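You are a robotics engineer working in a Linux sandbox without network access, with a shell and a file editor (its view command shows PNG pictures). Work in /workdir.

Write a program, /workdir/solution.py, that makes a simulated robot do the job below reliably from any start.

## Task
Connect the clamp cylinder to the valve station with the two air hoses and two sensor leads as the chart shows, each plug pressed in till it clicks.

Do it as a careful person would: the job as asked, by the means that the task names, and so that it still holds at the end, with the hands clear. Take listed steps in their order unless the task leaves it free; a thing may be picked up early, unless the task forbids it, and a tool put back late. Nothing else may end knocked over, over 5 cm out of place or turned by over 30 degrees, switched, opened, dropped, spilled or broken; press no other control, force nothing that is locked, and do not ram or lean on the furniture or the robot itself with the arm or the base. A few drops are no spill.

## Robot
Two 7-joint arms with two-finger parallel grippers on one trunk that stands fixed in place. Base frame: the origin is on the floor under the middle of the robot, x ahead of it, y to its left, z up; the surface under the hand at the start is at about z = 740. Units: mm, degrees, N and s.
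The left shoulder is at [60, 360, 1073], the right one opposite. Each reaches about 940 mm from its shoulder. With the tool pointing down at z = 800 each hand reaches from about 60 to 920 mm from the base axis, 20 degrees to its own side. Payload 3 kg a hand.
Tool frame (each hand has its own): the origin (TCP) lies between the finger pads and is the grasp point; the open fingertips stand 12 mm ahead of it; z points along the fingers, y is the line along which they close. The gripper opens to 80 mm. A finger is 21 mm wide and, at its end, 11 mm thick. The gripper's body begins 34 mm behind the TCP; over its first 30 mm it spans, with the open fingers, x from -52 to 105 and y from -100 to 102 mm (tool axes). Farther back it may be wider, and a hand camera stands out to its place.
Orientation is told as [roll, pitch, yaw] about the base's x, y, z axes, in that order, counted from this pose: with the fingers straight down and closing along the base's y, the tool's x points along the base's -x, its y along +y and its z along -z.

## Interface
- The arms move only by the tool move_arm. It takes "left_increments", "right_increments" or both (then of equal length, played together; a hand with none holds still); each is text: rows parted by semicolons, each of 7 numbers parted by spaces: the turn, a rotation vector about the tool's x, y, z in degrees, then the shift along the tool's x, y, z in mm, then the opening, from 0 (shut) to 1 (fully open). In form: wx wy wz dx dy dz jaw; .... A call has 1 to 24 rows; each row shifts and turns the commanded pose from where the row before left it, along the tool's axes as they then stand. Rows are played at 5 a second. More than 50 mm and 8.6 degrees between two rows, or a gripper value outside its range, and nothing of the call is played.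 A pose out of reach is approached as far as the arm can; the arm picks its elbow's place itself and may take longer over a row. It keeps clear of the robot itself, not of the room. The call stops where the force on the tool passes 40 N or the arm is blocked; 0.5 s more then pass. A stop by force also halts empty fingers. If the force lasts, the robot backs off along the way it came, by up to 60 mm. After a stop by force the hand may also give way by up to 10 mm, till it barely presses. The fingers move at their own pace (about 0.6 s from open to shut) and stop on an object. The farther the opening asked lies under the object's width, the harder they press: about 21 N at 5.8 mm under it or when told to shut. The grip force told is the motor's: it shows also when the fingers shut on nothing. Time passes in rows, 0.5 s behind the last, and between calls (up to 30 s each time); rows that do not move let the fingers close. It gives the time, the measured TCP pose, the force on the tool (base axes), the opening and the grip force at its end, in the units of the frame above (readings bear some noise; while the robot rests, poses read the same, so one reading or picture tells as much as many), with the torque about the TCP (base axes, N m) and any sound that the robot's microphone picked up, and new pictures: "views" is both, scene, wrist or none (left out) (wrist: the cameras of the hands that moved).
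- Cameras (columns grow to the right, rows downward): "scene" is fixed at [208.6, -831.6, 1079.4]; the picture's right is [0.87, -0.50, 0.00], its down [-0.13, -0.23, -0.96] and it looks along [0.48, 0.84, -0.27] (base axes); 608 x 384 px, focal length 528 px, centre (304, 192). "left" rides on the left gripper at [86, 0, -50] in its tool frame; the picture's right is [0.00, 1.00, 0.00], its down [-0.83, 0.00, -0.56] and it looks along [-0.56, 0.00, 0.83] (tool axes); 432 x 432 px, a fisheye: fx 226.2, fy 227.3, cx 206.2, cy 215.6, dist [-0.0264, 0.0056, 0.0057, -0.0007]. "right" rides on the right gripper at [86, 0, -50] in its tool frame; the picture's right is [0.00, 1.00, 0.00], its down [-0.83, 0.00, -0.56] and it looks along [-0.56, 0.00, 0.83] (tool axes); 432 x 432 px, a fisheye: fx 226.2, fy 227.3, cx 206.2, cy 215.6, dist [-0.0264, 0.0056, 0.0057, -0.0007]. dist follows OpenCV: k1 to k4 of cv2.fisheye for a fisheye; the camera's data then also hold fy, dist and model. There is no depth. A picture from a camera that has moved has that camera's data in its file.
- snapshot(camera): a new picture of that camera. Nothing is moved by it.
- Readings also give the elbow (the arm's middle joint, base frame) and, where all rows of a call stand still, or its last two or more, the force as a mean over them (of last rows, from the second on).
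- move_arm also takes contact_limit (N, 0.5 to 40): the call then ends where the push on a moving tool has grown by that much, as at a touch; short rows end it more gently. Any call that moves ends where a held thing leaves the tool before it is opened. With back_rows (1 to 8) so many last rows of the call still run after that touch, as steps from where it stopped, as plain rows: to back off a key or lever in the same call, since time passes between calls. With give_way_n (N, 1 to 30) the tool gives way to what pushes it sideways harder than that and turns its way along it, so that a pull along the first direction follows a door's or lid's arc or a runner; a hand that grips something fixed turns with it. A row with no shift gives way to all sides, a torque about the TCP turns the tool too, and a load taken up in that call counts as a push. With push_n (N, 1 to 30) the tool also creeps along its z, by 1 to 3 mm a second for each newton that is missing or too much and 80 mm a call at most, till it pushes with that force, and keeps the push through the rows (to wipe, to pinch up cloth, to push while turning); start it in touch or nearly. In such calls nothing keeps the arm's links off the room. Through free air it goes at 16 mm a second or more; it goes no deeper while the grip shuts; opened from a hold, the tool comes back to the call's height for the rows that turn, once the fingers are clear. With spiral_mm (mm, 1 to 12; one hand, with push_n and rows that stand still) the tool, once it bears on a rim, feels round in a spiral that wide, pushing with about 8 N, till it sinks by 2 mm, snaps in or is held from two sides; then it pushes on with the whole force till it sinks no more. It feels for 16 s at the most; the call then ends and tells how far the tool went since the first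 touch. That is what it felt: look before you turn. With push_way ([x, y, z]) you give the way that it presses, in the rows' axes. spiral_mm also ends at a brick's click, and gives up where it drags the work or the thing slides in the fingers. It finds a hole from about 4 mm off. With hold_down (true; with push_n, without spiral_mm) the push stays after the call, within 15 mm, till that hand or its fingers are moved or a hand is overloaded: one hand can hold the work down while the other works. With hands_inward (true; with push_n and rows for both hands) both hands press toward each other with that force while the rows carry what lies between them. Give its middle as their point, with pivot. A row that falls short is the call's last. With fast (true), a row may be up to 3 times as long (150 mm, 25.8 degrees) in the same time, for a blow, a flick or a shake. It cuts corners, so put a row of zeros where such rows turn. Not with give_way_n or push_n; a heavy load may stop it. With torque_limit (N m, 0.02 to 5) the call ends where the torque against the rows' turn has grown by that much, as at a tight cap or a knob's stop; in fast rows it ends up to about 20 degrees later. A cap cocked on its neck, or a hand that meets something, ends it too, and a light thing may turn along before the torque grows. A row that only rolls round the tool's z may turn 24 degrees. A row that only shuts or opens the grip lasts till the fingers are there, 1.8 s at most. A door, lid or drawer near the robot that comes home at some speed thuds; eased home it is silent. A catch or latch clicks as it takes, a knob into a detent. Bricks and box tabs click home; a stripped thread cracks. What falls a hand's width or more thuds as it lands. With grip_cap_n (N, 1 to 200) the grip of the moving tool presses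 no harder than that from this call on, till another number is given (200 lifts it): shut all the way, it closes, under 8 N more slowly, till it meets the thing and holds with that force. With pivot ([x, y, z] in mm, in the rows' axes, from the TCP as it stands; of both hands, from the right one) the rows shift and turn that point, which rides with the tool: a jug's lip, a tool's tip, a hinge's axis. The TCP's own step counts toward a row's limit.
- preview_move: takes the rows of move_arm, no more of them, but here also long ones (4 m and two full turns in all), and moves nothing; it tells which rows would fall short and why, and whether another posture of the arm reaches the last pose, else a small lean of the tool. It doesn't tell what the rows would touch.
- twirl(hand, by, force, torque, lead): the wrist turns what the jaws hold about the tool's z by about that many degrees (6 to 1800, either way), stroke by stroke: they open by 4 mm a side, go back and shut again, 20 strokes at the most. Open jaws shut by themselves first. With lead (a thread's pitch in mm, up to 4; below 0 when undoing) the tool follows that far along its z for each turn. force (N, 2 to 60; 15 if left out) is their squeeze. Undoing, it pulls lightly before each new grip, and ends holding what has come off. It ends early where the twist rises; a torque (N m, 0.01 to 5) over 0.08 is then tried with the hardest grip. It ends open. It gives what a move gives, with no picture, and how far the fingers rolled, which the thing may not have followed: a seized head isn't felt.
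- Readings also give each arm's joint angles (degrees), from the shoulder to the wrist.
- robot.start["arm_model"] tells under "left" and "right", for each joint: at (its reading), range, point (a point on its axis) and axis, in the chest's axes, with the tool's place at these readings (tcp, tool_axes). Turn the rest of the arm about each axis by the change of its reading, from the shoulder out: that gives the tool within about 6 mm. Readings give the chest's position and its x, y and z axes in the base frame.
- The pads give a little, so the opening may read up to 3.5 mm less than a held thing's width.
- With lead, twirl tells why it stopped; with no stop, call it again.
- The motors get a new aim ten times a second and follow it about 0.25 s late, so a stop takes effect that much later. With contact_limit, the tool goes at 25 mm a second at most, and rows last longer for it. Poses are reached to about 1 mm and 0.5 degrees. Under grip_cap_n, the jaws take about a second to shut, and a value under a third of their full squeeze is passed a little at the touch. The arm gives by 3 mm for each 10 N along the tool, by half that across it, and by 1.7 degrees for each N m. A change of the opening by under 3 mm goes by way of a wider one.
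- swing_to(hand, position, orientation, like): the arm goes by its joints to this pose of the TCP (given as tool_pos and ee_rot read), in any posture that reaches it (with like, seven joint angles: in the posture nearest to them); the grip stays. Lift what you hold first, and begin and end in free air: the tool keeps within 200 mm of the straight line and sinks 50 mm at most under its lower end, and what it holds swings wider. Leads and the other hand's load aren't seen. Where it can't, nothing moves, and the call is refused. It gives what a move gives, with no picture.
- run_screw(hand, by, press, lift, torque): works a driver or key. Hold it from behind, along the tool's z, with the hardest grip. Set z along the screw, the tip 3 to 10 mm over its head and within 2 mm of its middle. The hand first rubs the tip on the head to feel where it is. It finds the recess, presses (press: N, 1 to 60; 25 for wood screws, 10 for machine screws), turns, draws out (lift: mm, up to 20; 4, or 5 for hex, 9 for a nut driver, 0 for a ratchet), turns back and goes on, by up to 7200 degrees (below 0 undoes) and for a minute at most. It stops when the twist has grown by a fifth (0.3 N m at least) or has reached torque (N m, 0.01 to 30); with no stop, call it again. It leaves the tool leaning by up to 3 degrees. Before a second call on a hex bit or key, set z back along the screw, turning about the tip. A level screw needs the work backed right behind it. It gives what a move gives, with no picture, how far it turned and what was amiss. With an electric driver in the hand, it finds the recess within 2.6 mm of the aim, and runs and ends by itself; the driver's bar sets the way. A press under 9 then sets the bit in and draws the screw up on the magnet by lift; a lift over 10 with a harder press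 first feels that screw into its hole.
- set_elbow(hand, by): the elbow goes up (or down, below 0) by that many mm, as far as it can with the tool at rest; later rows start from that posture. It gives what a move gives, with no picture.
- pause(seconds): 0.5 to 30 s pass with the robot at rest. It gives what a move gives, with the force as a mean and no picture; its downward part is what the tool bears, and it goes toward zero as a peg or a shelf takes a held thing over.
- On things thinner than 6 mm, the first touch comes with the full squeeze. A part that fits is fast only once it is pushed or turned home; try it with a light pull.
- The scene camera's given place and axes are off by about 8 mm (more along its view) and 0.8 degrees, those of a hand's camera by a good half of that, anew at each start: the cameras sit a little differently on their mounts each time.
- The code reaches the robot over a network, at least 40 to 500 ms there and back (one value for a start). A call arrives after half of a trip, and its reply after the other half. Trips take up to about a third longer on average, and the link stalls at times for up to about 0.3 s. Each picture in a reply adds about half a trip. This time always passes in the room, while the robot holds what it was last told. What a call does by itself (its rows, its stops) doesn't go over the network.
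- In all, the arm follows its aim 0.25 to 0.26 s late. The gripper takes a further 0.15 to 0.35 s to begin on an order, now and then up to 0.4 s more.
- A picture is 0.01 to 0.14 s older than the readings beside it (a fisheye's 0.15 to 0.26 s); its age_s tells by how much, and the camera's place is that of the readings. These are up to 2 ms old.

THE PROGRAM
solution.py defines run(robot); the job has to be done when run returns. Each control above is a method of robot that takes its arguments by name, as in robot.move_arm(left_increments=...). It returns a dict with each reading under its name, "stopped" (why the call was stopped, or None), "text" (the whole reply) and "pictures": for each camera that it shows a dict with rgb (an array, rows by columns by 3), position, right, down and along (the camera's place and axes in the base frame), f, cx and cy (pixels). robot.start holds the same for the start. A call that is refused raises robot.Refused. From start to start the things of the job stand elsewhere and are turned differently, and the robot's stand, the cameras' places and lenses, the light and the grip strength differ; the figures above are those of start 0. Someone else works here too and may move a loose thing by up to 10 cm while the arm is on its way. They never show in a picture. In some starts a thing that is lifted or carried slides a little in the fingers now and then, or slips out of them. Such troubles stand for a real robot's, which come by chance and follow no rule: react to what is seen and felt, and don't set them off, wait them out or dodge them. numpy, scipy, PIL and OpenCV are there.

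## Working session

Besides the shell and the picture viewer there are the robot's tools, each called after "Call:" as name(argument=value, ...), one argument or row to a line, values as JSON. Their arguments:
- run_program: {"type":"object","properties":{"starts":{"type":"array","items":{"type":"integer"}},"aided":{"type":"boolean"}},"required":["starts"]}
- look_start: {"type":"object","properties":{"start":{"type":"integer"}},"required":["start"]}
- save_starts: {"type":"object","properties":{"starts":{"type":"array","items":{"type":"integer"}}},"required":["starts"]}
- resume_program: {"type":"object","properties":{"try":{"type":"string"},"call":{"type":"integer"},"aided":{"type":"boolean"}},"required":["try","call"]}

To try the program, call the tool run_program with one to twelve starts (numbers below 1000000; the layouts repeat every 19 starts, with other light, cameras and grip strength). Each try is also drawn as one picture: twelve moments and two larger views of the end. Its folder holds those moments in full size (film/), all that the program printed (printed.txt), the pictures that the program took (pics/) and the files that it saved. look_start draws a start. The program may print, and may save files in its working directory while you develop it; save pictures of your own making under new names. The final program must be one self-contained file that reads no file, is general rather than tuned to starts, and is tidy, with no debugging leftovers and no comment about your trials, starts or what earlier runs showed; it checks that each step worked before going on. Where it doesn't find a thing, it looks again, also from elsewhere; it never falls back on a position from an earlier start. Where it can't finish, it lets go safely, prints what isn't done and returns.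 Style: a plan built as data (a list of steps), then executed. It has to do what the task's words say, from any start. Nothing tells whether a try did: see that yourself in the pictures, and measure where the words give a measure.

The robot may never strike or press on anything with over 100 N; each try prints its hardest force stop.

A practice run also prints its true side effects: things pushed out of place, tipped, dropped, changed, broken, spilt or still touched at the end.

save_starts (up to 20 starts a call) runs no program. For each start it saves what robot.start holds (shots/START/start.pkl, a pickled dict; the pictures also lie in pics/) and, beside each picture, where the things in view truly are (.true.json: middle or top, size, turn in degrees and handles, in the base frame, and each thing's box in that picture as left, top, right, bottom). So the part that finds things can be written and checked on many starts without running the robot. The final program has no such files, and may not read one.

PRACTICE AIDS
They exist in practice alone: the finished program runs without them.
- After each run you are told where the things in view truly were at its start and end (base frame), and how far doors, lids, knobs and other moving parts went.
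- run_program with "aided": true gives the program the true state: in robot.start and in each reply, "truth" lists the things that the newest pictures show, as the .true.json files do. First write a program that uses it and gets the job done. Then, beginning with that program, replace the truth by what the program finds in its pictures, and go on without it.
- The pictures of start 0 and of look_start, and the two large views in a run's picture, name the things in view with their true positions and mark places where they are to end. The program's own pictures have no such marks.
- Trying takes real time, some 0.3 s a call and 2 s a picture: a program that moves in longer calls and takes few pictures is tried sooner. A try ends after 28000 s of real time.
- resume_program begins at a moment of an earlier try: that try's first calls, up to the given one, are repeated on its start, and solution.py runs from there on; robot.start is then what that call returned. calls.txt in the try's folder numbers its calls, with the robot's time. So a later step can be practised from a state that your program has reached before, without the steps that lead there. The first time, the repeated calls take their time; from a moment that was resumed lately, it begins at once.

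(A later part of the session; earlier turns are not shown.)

Call:
run_program(
  starts=[148,149,150,151,152,153,154,155,156,157,158,159],
)

```text
start 148: the program ran to its end; ended at 745 s after 360 calls; force stops 0; side effects: none; picture: runs/034_start148/film.png
truly, at the start (base frame, mm): air hose middle [598.0, 24.0, 746.0]; hose plug middle [542.0, 278.0, 747.0], turned 6.0 degrees; hose plug middle [671.0, -227.0, 747.0], turned -166.0 degrees; air hose middle [615.0, -63.0, 743.0]; hose plug middle [613.0, 249.0, 747.0], turned -12.0 degrees; hose plug middle [616.0, -375.0, 747.0], turned -13.0 degrees; sensor lead middle [587.0, -119.0, 743.0]; sensor plug middle [577.0, 141.0, 747.0], turned 1.0 degrees; sensor plug middle [573.0, -378.0, 747.0], turned 176.0 degrees; sensor lead middle [503.0, 0.0, 743.0]; sensor plug middle [490.0, 210.0, 747.0], turned 1.0 degrees; sensor plug middle [515.0, -210.0, 747.0], turned 1.0 degrees; connection chart middle [955.0, 0.0, 873.0], turned -85.0 degrees
truly, at the end (base frame, mm): air hose middle [781.0, -16.0, 922.0]; hose plug middle [765.0, 125.0, 801.0], turned 2.0 degrees; hose plug middle [765.0, -155.0, 801.0], turned 178.0 degrees; air hose middle [773.0, -114.0, 935.0]; hose plug middle [765.0, 75.0, 801.0], turned -1.0 degrees; hose plug middle [766.0, -305.0, 802.0], turned -180.0 degrees; sensor lead middle [771.0, -105.0, 851.0]; sensor plug middle [765.0, 25.0, 803.0], turned 19.0 degrees; sensor plug middle [766.0, -255.0, 803.0], turned 157.0 degrees; sensor lead middle [779.0, -107.0, 905.0]; sensor plug middle [765.0, -25.0, 803.0], turned -1.0 degrees; sensor plug middle [765.0, -205.0, 803.0], turned -179.0 degrees
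connect line 2: the blue plug does not lie free
connect line 3: stopped in row 8 (right hand): the held thing left the tool
connect line 4: stopped in row 10 (left hand): the held thing left the tool
All eight plugs have clicked in.

start 149: the program ran to its end; ended at 584 s after 279 calls; force stops 0; side effects: none; picture: runs/034_start149/film.png
truly, at the start (base frame, mm): air hose middle [538.0, 84.0, 745.0]; hose plug middle [556.0, 345.0, 747.0], turned -3.0 degrees; hose plug middle [485.0, -171.0, 748.0], turned 166.0 degrees; air hose middle [631.0, -69.0, 743.0]; hose plug middle [625.0, 243.0, 747.0], turned -7.0 degrees; hose plug middle [636.0, -381.0, 747.0], turned -9.0 degrees; sensor lead middle [511.0, -8.0, 743.0]; sensor plug middle [477.0, 250.0, 747.0], turned -14.0 degrees; sensor plug middle [554.0, -263.0, 747.0], turned -1.0 degrees; sensor lead middle [446.0, -3.0, 743.0]; sensor plug middle [433.0, 208.0, 747.0], turned 1.0 degrees; sensor plug middle [458.0, -213.0, 747.0], turned 1.0 degrees; connection chart middle [945.0, -16.0, 873.0], turned -90.0 degrees
truly, at the end (base frame, mm): air hose middle [733.0, 35.0, 921.0]; hose plug middle [715.0, 175.0, 801.0], turned 22.0 degrees; hose plug middle [715.0, -105.0, 801.0], turned 158.0 degrees; air hose middle [718.0, -65.0, 935.0]; hose plug middle [715.0, 125.0, 801.0], turned 0.0 degrees; hose plug middle [715.0, -255.0, 801.0], turned 178.0 degrees; sensor lead middle [740.0, -54.0, 866.0]; sensor plug middle [715.0, 75.0, 803.0], turned 0.0 degrees; sensor plug middle [715.0, -205.0, 803.0], turned -179.0 degrees; sensor lead middle [730.0, -54.0, 903.0]; sensor plug middle [715.0, 25.0, 803.0], turned 0.0 degrees; sensor plug middle [715.0, -155.0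, 803.0], turned 179.0 degrees
All eight plugs have clicked in.

start 150: the program ran to its end; ended at 674 s after 313 calls; force stops 0; side effects: none; picture: runs/034_start150/film.png
truly, at the start (base frame, mm): air hose middle [645.0, 64.0, 745.0]; hose plug middle [570.0, 312.0, 747.0], turned -62.0 degrees; hose plug middle [673.0, -195.0, 747.0], turned -170.0 degrees; air hose middle [657.0, -72.0, 745.0]; hose plug middle [708.0, 228.0, 747.0], turned 155.0 degrees; hose plug middle [688.0, -379.0, 747.0], turned 9.0 degrees; sensor lead middle [603.0, 47.0, 743.0]; sensor plug middle [610.0, 305.0, 747.0], turned -154.0 degrees; sensor plug middle [595.0, -213.0, 747.0], turned -18.0 degrees; sensor lead middle [518.0, 68.0, 743.0]; sensor plug middle [486.0, 276.0, 747.0], turned 6.0 degrees; sensor plug middle [550.0, -140.0, 747.0], turned 6.0 degrees; connection chart middle [938.0, -96.0, 873.0], turned -97.0 degrees
truly, at the end (base frame, mm): air hose middle [774.0, 34.0, 922.0]; hose plug middle [765.0, 175.0, 801.0], turned -176.0 degrees; hose plug middle [765.0, -105.0, 801.0], turned 1.0 degrees; air hose middle [781.0, -65.0, 934.0]; hose plug middle [765.0, 125.0, 801.0], turned -1.0 degrees; hose plug middle [765.0, -255.0, 801.0], turned -180.0 degrees; sensor lead middle [777.0, -58.0, 851.0]; sensor plug middle [765.0, 75.0, 803.0], turned -1.0 degrees; sensor plug middle [765.0, -205.0, 802.0], turned 178.0 degrees; sensor lead middle [775.0, -56.0, 905.0]; sensor plug middle [765.0, 25.0, 803.0], turned -1.0 degrees; sensor plug middle [765.0, -155.0, 803.0], turned 180.0 degrees; connection chart middle [938.0, -96.0, 873.0], turned -97.0 degrees
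All eight plugs have clicked in.

start 151: the program ran to its end; ended at 743 s after 352 calls; force stops 0; side effects: none; picture: runs/034_start151/film.png
truly, at the start (base frame, mm): air hose middle [594.0, -79.0, 745.0]; hose plug middle [536.0, 173.0, 747.0], turned 20.0 degrees; hose plug middle [609.0, -340.0, 747.0], turned -178.0 degrees; air hose middle [584.0, -28.0, 743.0]; hose plug middle [604.0, 282.0, 747.0], turned -170.0 degrees; hose plug middle [563.0, -338.0, 747.0], turned -11.0 degrees; sensor lead middle [455.0, 6.0, 743.0]; sensor plug middle [503.0, 262.0, 747.0], turned -22.0 degrees; sensor plug middle [407.0, -250.0, 747.0], turned -22.0 degrees; sensor lead middle [395.0, -3.0, 743.0]; sensor plug middle [430.0, 204.0, 747.0], turned -12.0 degrees; sensor plug middle [359.0, -211.0, 747.0], turned -12.0 degrees; connection chart middle [869.0, -97.0, 873.0], turned -82.0 degrees
truly, at the end (base frame, mm): air hose middle [676.0, 34.0, 922.0]; hose plug middle [665.0, 175.0, 801.0], turned -4.0 degrees; hose plug middle [665.0, -105.0, 801.0], turned -175.0 degrees; air hose middle [669.0, -64.0, 935.0]; hose plug middle [665.0, 125.0, 801.0], turned 1.0 degrees; hose plug middle [665.0, -255.0, 801.0], turned 180.0 degrees; sensor lead middle [657.0, -76.0, 837.0]; sensor plug middle [665.0, 75.0, 803.0], turned 6.0 degrees; sensor plug middle [665.0, -205.0, 803.0], turned 172.0 degrees; sensor lead middle [673.0, -63.0, 907.0]; sensor plug middle [665.0, 25.0, 803.0], turned 0.0 degrees; sensor plug middle [665.0, -155.0, 803.0], turned 159.0 degrees; connection chart middle [869.0, -97.0, 873.0], turned -82.0 degrees
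connect line 3: the plug has slipped from the right hand
All eight plugs have clicked in.

start 152: the program ran to its end; ended at 650 s after 297 calls; force stops 0; side effects: none; picture: runs/034_start152/film.png
truly, at the start (base frame, mm): air hose middle [644.0, -157.0, 743.0]; hose plug middle [687.0, 101.0, 747.0], turned -26.0 degrees; hose plug middle [601.0, -416.0, 747.0], turned -168.0 degrees; air hose middle [707.0, -113.0, 743.0]; hose plug middle [717.0, 199.0, 747.0], turned -10.0 degrees; hose plug middle [697.0, -424.0, 747.0], turned -12.0 degrees; sensor lead middle [544.0, -46.0, 743.0]; sensor plug middle [498.0, 203.0, 747.0], turned 175.0 degrees; sensor plug middle [608.0, -296.0, 747.0], turned 4.0 degrees; sensor lead middle [562.0, -75.0, 744.0]; sensor plug middle [564.0, 135.0, 747.0], turned -179.0 degrees; sensor plug middle [551.0, -285.0, 747.0], turned -4.0 degrees
truly, at the end (base frame, mm): air hose middle [778.0, -66.0, 922.0]; hose plug middle [765.0, 75.0, 801.0], turned -3.0 degrees; hose plug middle [765.0, -205.0, 801.0], turned -177.0 degrees; air hose middle [768.0, -165.0, 935.0]; hose plug middle [765.0, 25.0, 801.0], turned -1.0 degrees; hose plug middle [765.0, -355.0, 801.0], turned -176.0 degrees; sensor lead middle [760.0, -181.0, 838.0]; sensor plug middle [765.0, -25.0, 803.0], turned -46.0 degrees; sensor plug middle [765.0, -305.0, 803.0], turned -135.0 degrees; sensor lead middle [775.0, -165.0, 908.0]; sensor plug middle [765.0, -75.0, 803.0], turned -44.0 degrees; sensor plug middle [766.0, -255.0, 803.0], turned -132.0 degrees
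All eight plugs have clicked in.

start 153: the program ran to its end; ended at 1185 s after 502 calls; force stops 0; side effects: none; picture: runs/034_start153/film.png
truly, at the start (base frame, mm): air hose middle [661.0, 90.0, 743.0]; hose plug middle [629.0, 350.0, 747.0], turned 3.0 degrees; hose plug middle [692.0, -170.0, 747.0], turned 8.0 degrees; air hose middle [607.0, -50.0, 745.0]; hose plug middle [667.0, 256.0, 748.0], turned -106.0 degrees; hose plug middle [561.0, -358.0, 747.0], turned -10.0 degrees; sensor lead middle [523.0, 45.0, 743.0]; sensor plug middle [559.0, 303.0, 747.0], turned -20.0 degrees; sensor plug middle [486.0, -213.0, 747.0], turned -19.0 degrees; sensor lead middle [488.0, 33.0, 743.0]; sensor plug middle [524.0, 241.0, 747.0], turned -13.0 degrees; sensor plug middle [451.0, -174.0, 747.0], turned -13.0 degrees
truly, at the end (base frame, mm): air hose middle [780.0, 36.0, 922.0]; hose plug middle [765.0, 175.0, 802.0], turned 2.0 degrees; hose plug middle [765.0, -105.0, 801.0], turned -153.0 degrees; air hose middle [787.0, -65.0, 933.0]; hose plug middle [765.0, 125.0, 801.0], turned 2.0 degrees; hose plug middle [765.0, -255.0, 801.0], turned -179.0 degrees; sensor lead middle [780.0, -53.0, 852.0]; sensor plug middle [764.0, 75.0, 804.0], turned 43.0 degrees; sensor plug middle [765.0, -205.0, 803.0], turned 170.0 degrees; sensor lead middle [780.0, -58.0, 905.0]; sensor plug middle [766.0, 25.0, 803.0], turned 2.0 degrees; sensor plug middle [766.0, -156.0, 803.0], turned -173.0 degrees
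connect line 2: stopped in row 15 (left hand): the held thing left the tool
connect line 2: stopped in row 16 (left hand): the held thing left the tool
connect line 4: stopped in row 13 (left hand): the held thing left the tool
All eight plugs have clicked in.

start 154: the program ran to its end; ended at 625 s after 299 calls; force stops 0; side effects: none; picture: runs/034_start154/film.png
truly, at the start (base frame, mm): air hose middle [548.0, -61.0, 745.0]; hose plug middle [577.0, 198.0, 747.0], turned 8.0 degrees; hose plug middle [478.0, -311.0, 747.0], turned -26.0 degrees; air hose middle [466.0, -44.0, 746.0]; hose plug middle [423.0, 260.0, 747.0], turned 1.0 degrees; hose plug middle [595.0, -320.0, 747.0], turned -142.0 degrees; sensor lead middle [558.0, -77.0, 743.0]; sensor plug middle [507.0, 174.0, 747.0], turned -177.0 degrees; sensor plug middle [617.0, -324.0, 747.0], turned 30.0 degrees; sensor lead middle [481.0, 33.0, 743.0]; sensor plug middle [491.0, 243.0, 747.0], turned -6.0 degrees; sensor plug middle [469.0, -176.0, 747.0], turned 136.0 degrees; connection chart middle [850.0, -80.0, 873.0], turned -94.0 degrees
truly, at the end (base frame, mm): air hose middle [672.0, 35.0, 923.0]; hose plug middle [665.0, 175.0, 801.0], turned -28.0 degrees; hose plug middle [665.0, -105.0, 801.0], turned -158.0 degrees; air hose middle [676.0, -65.0, 934.0]; hose plug middle [665.0, 125.0, 801.0], turned 20.0 degrees; hose plug middle [665.0, -255.0, 801.0], turned 155.0 degrees; sensor lead middle [655.0, -71.0, 842.0]; sensor plug middle [665.0, 75.0, 803.0], turned 22.0 degrees; sensor plug middle [665.0, -205.0, 803.0], turned 156.0 degrees; sensor lead middle [670.0, -64.0, 908.0]; sensor plug middle [665.0, 25.0, 803.0], turned -27.0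 degrees; sensor plug middle [665.0, -155.0, 803.0], turned -158.0 degrees; connection chart middle [850.0, -80.0, 873.0], turned -94.0 degrees
All eight plugs have clicked in.

start 155: the program ran to its end; ended at 672 s after 313 calls; force stops 0; side effects: none; picture: runs/034_start155/film.png
truly, at the start (base frame, mm): air hose middle [655.0, 41.0, 745.0]; hose plug middle [670.0, 302.0, 747.0], turned -4.0 degrees; hose plug middle [608.0, -216.0, 747.0], turned 169.0 degrees; air hose middle [627.0, -24.0, 743.0]; hose plug middle [579.0, 284.0, 747.0], turned -4.0 degrees; hose plug middle [662.0, -333.0, 747.0], turned -1.0 degrees; sensor lead middle [475.0, 58.0, 743.0]; sensor plug middle [532.0, 312.0, 747.0], turned -23.0 degrees; sensor plug middle [419.0, -196.0, 747.0], turned -23.0 degrees; sensor lead middle [504.0, 49.0, 745.0]; sensor plug middle [470.0, 256.0, 747.0], turned 8.0 degrees; sensor plug middle [500.0, -158.0, 747.0], turned 171.0 degrees
truly, at the end (base frame, mm): air hose middle [733.0, 35.0, 921.0]; hose plug middle [715.0, 175.0, 801.0], turned 27.0 degrees; hose plug middle [715.0, -105.0, 801.0], turned 156.0 degrees; air hose middle [717.0, -65.0, 935.0]; hose plug middle [715.0, 125.0, 801.0], turned -1.0 degrees; hose plug middle [715.0, -255.0, 801.0], turned 178.0 degrees; sensor lead middle [740.0, -54.0, 869.0]; sensor plug middle [715.0, 75.0, 803.0], turned -1.0 degrees; sensor plug middle [715.0, -205.0, 803.0], turned -180.0 degrees; sensor lead middle [729.0, -54.0, 903.0]; sensor plug middle [715.0, 25.0, 803.0], turned 67.0 degrees; sensor plug middle [715.0, -155.0, 803.0], turned 113.0 degrees
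All eight plugs have clicked in.

start 156: the program ran to its end; ended at 630 s after 296 calls; force stops 0; side effects: none; picture: runs/034_start156/film.png
truly, at the start (base frame, mm): air hose middle [701.0, 27.0, 743.0]; hose plug middle [709.0, 289.0, 747.0], turned -17.0 degrees; hose plug middle [692.0, -235.0, 747.0], turned -19.0 degrees; air hose middle [578.0, -52.0, 743.0]; hose plug middle [567.0, 259.0, 747.0], turned 3.0 degrees; hose plug middle [589.0, -364.0, 747.0], turned -1.0 degrees; sensor lead middle [626.0, -167.0, 743.0]; sensor plug middle [659.0, 92.0, 747.0], turned -19.0 degrees; sensor plug middle [594.0, -425.0, 747.0], turned -18.0 degrees; sensor lead middle [537.0, -20.0, 743.0]; sensor plug middle [558.0, 190.0, 747.0], turned 0.0 degrees; sensor plug middle [516.0, -229.0, 747.0], turned -1.0 degrees; connection chart middle [950.0, -50.0, 873.0], turned -97.0 degrees
truly, at the end (base frame, mm): air hose middle [784.0, -16.0, 921.0]; hose plug middle [765.0, 125.0, 801.0], turned -1.0 degrees; hose plug middle [765.0, -155.0, 801.0], turned -178.0 degrees; air hose middle [766.0, -115.0, 935.0]; hose plug middle [765.0, 75.0, 801.0], turned 2.0 degrees; hose plug middle [765.0, -305.0, 801.0], turned -179.0 degrees; sensor lead middle [788.0, -104.0, 862.0]; sensor plug middle [765.0, 25.0, 803.0], turned 22.0 degrees; sensor plug middle [765.0, -255.0, 803.0], turned 160.0 degrees; sensor lead middle [781.0, -104.0, 903.0]; sensor plug middle [765.0, -25.0, 803.0], turned -2.0 degrees; sensor plug middle [765.0, -205.0, 803.0], turned 178.0 degrees
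All eight plugs have clicked in.

start 157: the program ran to its end; ended at 582 s after 280 calls; force stops 0; side effects: none; picture: runs/034_start157/film.png
truly, at the start (base frame, mm): air hose middle [573.0, 31.0, 743.0]; hose plug middle [569.0, 291.0, 747.0], turned -12.0 degrees; hose plug middle [582.0, -229.0, 747.0], turned -14.0 degrees; air hose middle [564.0, -20.0, 745.0]; hose plug middle [604.0, 289.0, 747.0], turned 172.0 degrees; hose plug middle [536.0, -331.0, 747.0], turned -4.0 degrees; sensor lead middle [604.0, -101.0, 743.0]; sensor plug middle [619.0, 159.0, 747.0], turned -14.0 degrees; sensor plug middle [589.0, -361.0, 747.0], turned -14.0 degrees; sensor lead middle [545.0, 22.0, 743.0]; sensor plug middle [549.0, 232.0, 747.0], turned -2.0 degrees; sensor plug middle [536.0, -188.0, 747.0], turned 178.0 degrees
truly, at the end (base frame, mm): air hose middle [775.0, -16.0, 923.0]; hose plug middle [765.0, 125.0, 801.0], turned -13.0 degrees; hose plug middle [765.0, -155.0, 801.0], turned -165.0 degrees; air hose middle [779.0, -115.0, 935.0]; hose plug middle [765.0, 75.0, 801.0], turned -23.0 degrees; hose plug middle [765.0, -305.0, 801.0], turned -157.0 degrees; sensor lead middle [770.0, -109.0, 840.0]; sensor plug middle [765.0, 25.0, 803.0], turned 0.0 degrees; sensor plug middle [765.0, -255.0, 803.0], turned 180.0 degrees; sensor lead middle [776.0, -109.0, 906.0]; sensor plug middle [766.0, -25.0, 803.0], turned 24.0 degrees; sensor plug middle [765.0, -205.0, 803.0], turned 161.0 degrees
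All eight plugs have clicked in.

start 158: the program ran to its end; ended at 590 s after 280 calls; force stops 0; side effects: none; picture: runs/034_start158/film.png
truly, at the start (base frame, mm): air hose middle [617.0, -99.0, 747.0]; hose plug middle [537.0, 151.0, 747.0], turned 16.0 degrees; hose plug middle [699.0, -348.0, 747.0], turned -159.0 degrees; air hose middle [648.0, -127.0, 743.0]; hose plug middle [640.0, 185.0, 747.0], turned -2.0 degrees; hose plug middle [653.0, -439.0, 747.0], turned -3.0 degrees; sensor lead middle [560.0, -11.0, 744.0]; sensor plug middle [598.0, 247.0, 747.0], turned -7.0 degrees; sensor plug middle [513.0, -267.0, 747.0], turned 178.0 degrees; sensor lead middle [528.0, -156.0, 743.0]; sensor plug middle [517.0, 53.0, 747.0], turned 179.0 degrees; sensor plug middle [565.0, -363.0, 747.0], turned 9.0 degrees
truly, at the end (base frame, mm): air hose middle [770.0, -66.0, 921.0]; hose plug middle [765.0, 75.0, 801.0], turned 90.0 degrees; hose plug middle [765.0, -205.0, 801.0], turned 93.0 degrees; air hose middle [770.0, -165.0, 936.0]; hose plug middle [765.0, 25.0, 801.0], turned 3.0 degrees; hose plug middle [765.0, -355.0, 801.0], turned -180.0 degrees; sensor lead middle [771.0, -160.0, 922.0]; sensor plug middle [765.0, -25.0, 803.0], turned 23.0 degrees; sensor plug middle [765.0, -305.0, 803.0], turned 156.0 degrees; sensor lead middle [767.0, -164.0, 908.0]; sensor plug middle [765.0, -75.0, 803.0], turned -22.0 degrees; sensor plug middle [764.0, -255.0, 803.0], turned -161.0 degrees
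All eight plugs have clicked in.

start 159: the program ran to its end; ended at 616 s after 280 calls; force stops 0; side effects: none; picture: runs/034_start159/film.png
truly, at the start (base frame, mm): air hose middle [679.0, 41.0, 744.0]; hose plug middle [626.0, 296.0, 747.0], turned 6.0 degrees; hose plug middle [770.0, -203.0, 753.0], turned -156.0 degrees; air hose middle [704.0, 38.0, 746.0]; hose plug middle [673.0, 347.0, 747.0], turned 6.0 degrees; hose plug middle [693.0, -272.0, 747.0], turned 172.0 degrees; sensor lead middle [567.0, 76.0, 743.0]; sensor plug middle [588.0, 336.0, 747.0], turned -16.0 degrees; sensor plug middle [546.0, -183.0, 747.0], turned -16.0 degrees; sensor lead middle [625.0, 38.0, 743.0]; sensor plug middle [617.0, 248.0, 747.0], turned 0.0 degrees; sensor plug middle [634.0, -172.0, 747.0], turned 0.0 degrees
truly, at the end (base frame, mm): air hose middle [819.0, 85.0, 923.0]; hose plug middle [815.0, 225.0, 801.0], turned -4.0 degrees; hose plug middle [815.0, -55.0, 801.0], turned -180.0 degrees; air hose middle [822.0, -15.0, 935.0]; hose plug middle [815.0, 175.0, 801.0], turned -2.0 degrees; hose plug middle [815.0, -205.0, 801.0], turned 180.0 degrees; sensor lead middle [828.0, -4.0, 851.0]; sensor plug middle [815.0, 125.0, 803.0], turned 0.0 degrees; sensor plug middle [814.0, -155.0, 804.0], turned -179.0 degrees; sensor lead middle [820.0, -5.0, 905.0]; sensor plug middle [815.0, 75.0, 803.0], turned -2.0 degrees; sensor plug middle [814.0, -105.0, 803.0], turned 180.0 degrees
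All eight plugs have clicked in.
```

```bash
cd /workdir && cmp solution.py runs/034_start159/solution.py && echo "same file as tested" && grep -n '#dev\|spy(\|dump(\|[^.]log(\|open(' solution.py; python3 - <<'E'
import glob,cv2,numpy as np
ims=[]
for D in sorted(glob.glob('/workdir/runs/034_start*')):
    im=cv2.imread(sorted(glob.glob(D+'/film/*.png'))[-1])[50:330,40:460]
    im=np.ascontiguousarray(im); cv2.putText(im,D[-3:],(5,272),0,0.7,(255,255,255),2); ims.append(im)
cv2.imwrite('/workdir/tmp/end.png',np.vstack([np.hstack(ims[i:i+3]) for i in range(0,12,3)]))
E
```

```text
same file as tested
```

View /workdir/tmp/end.png

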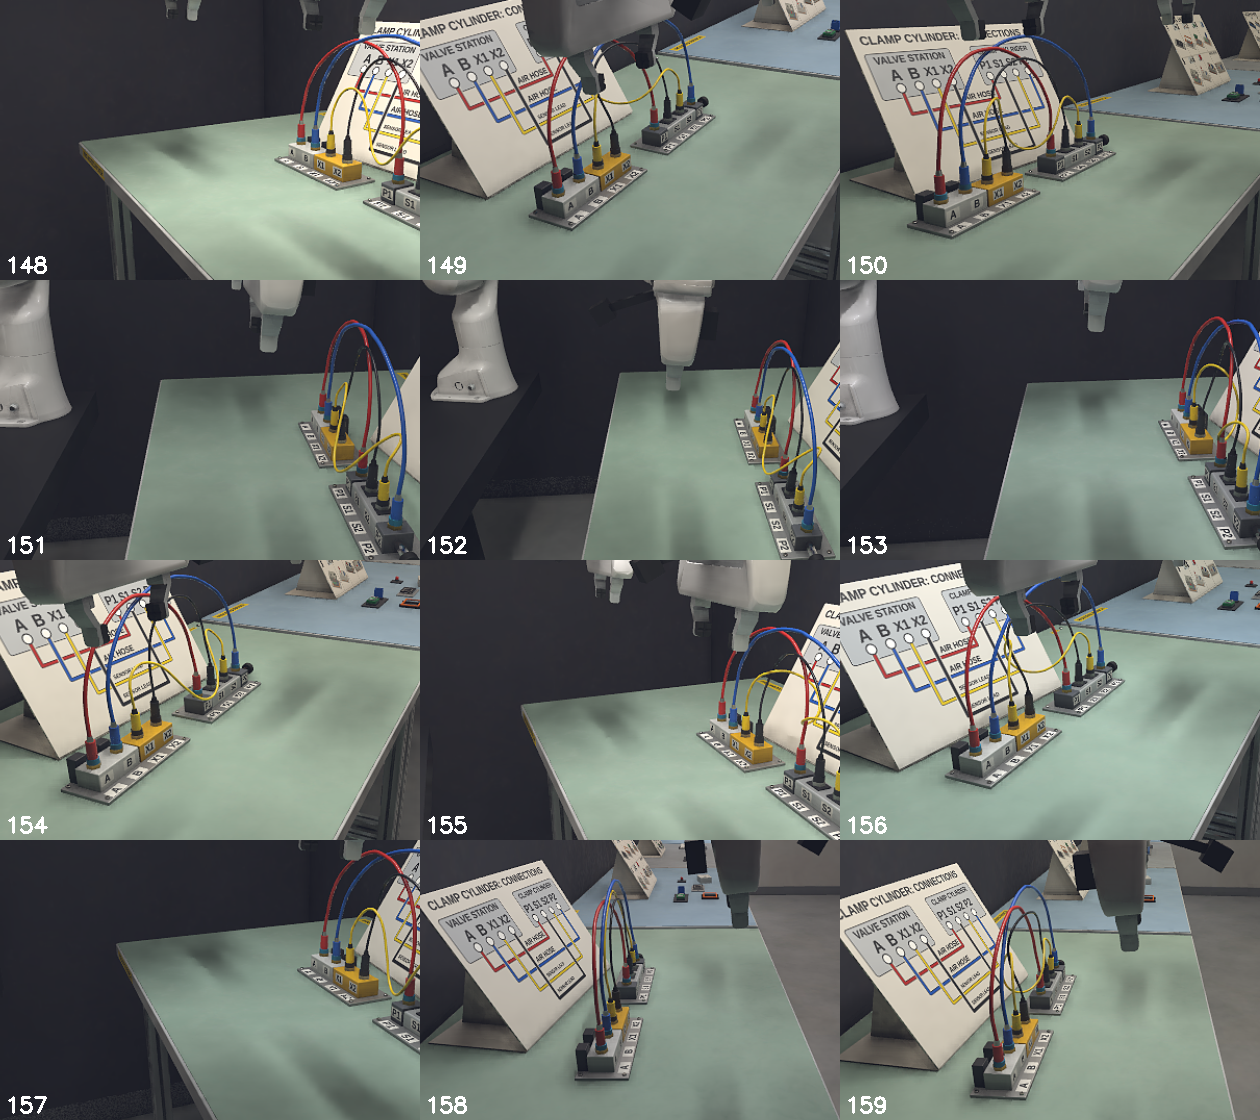

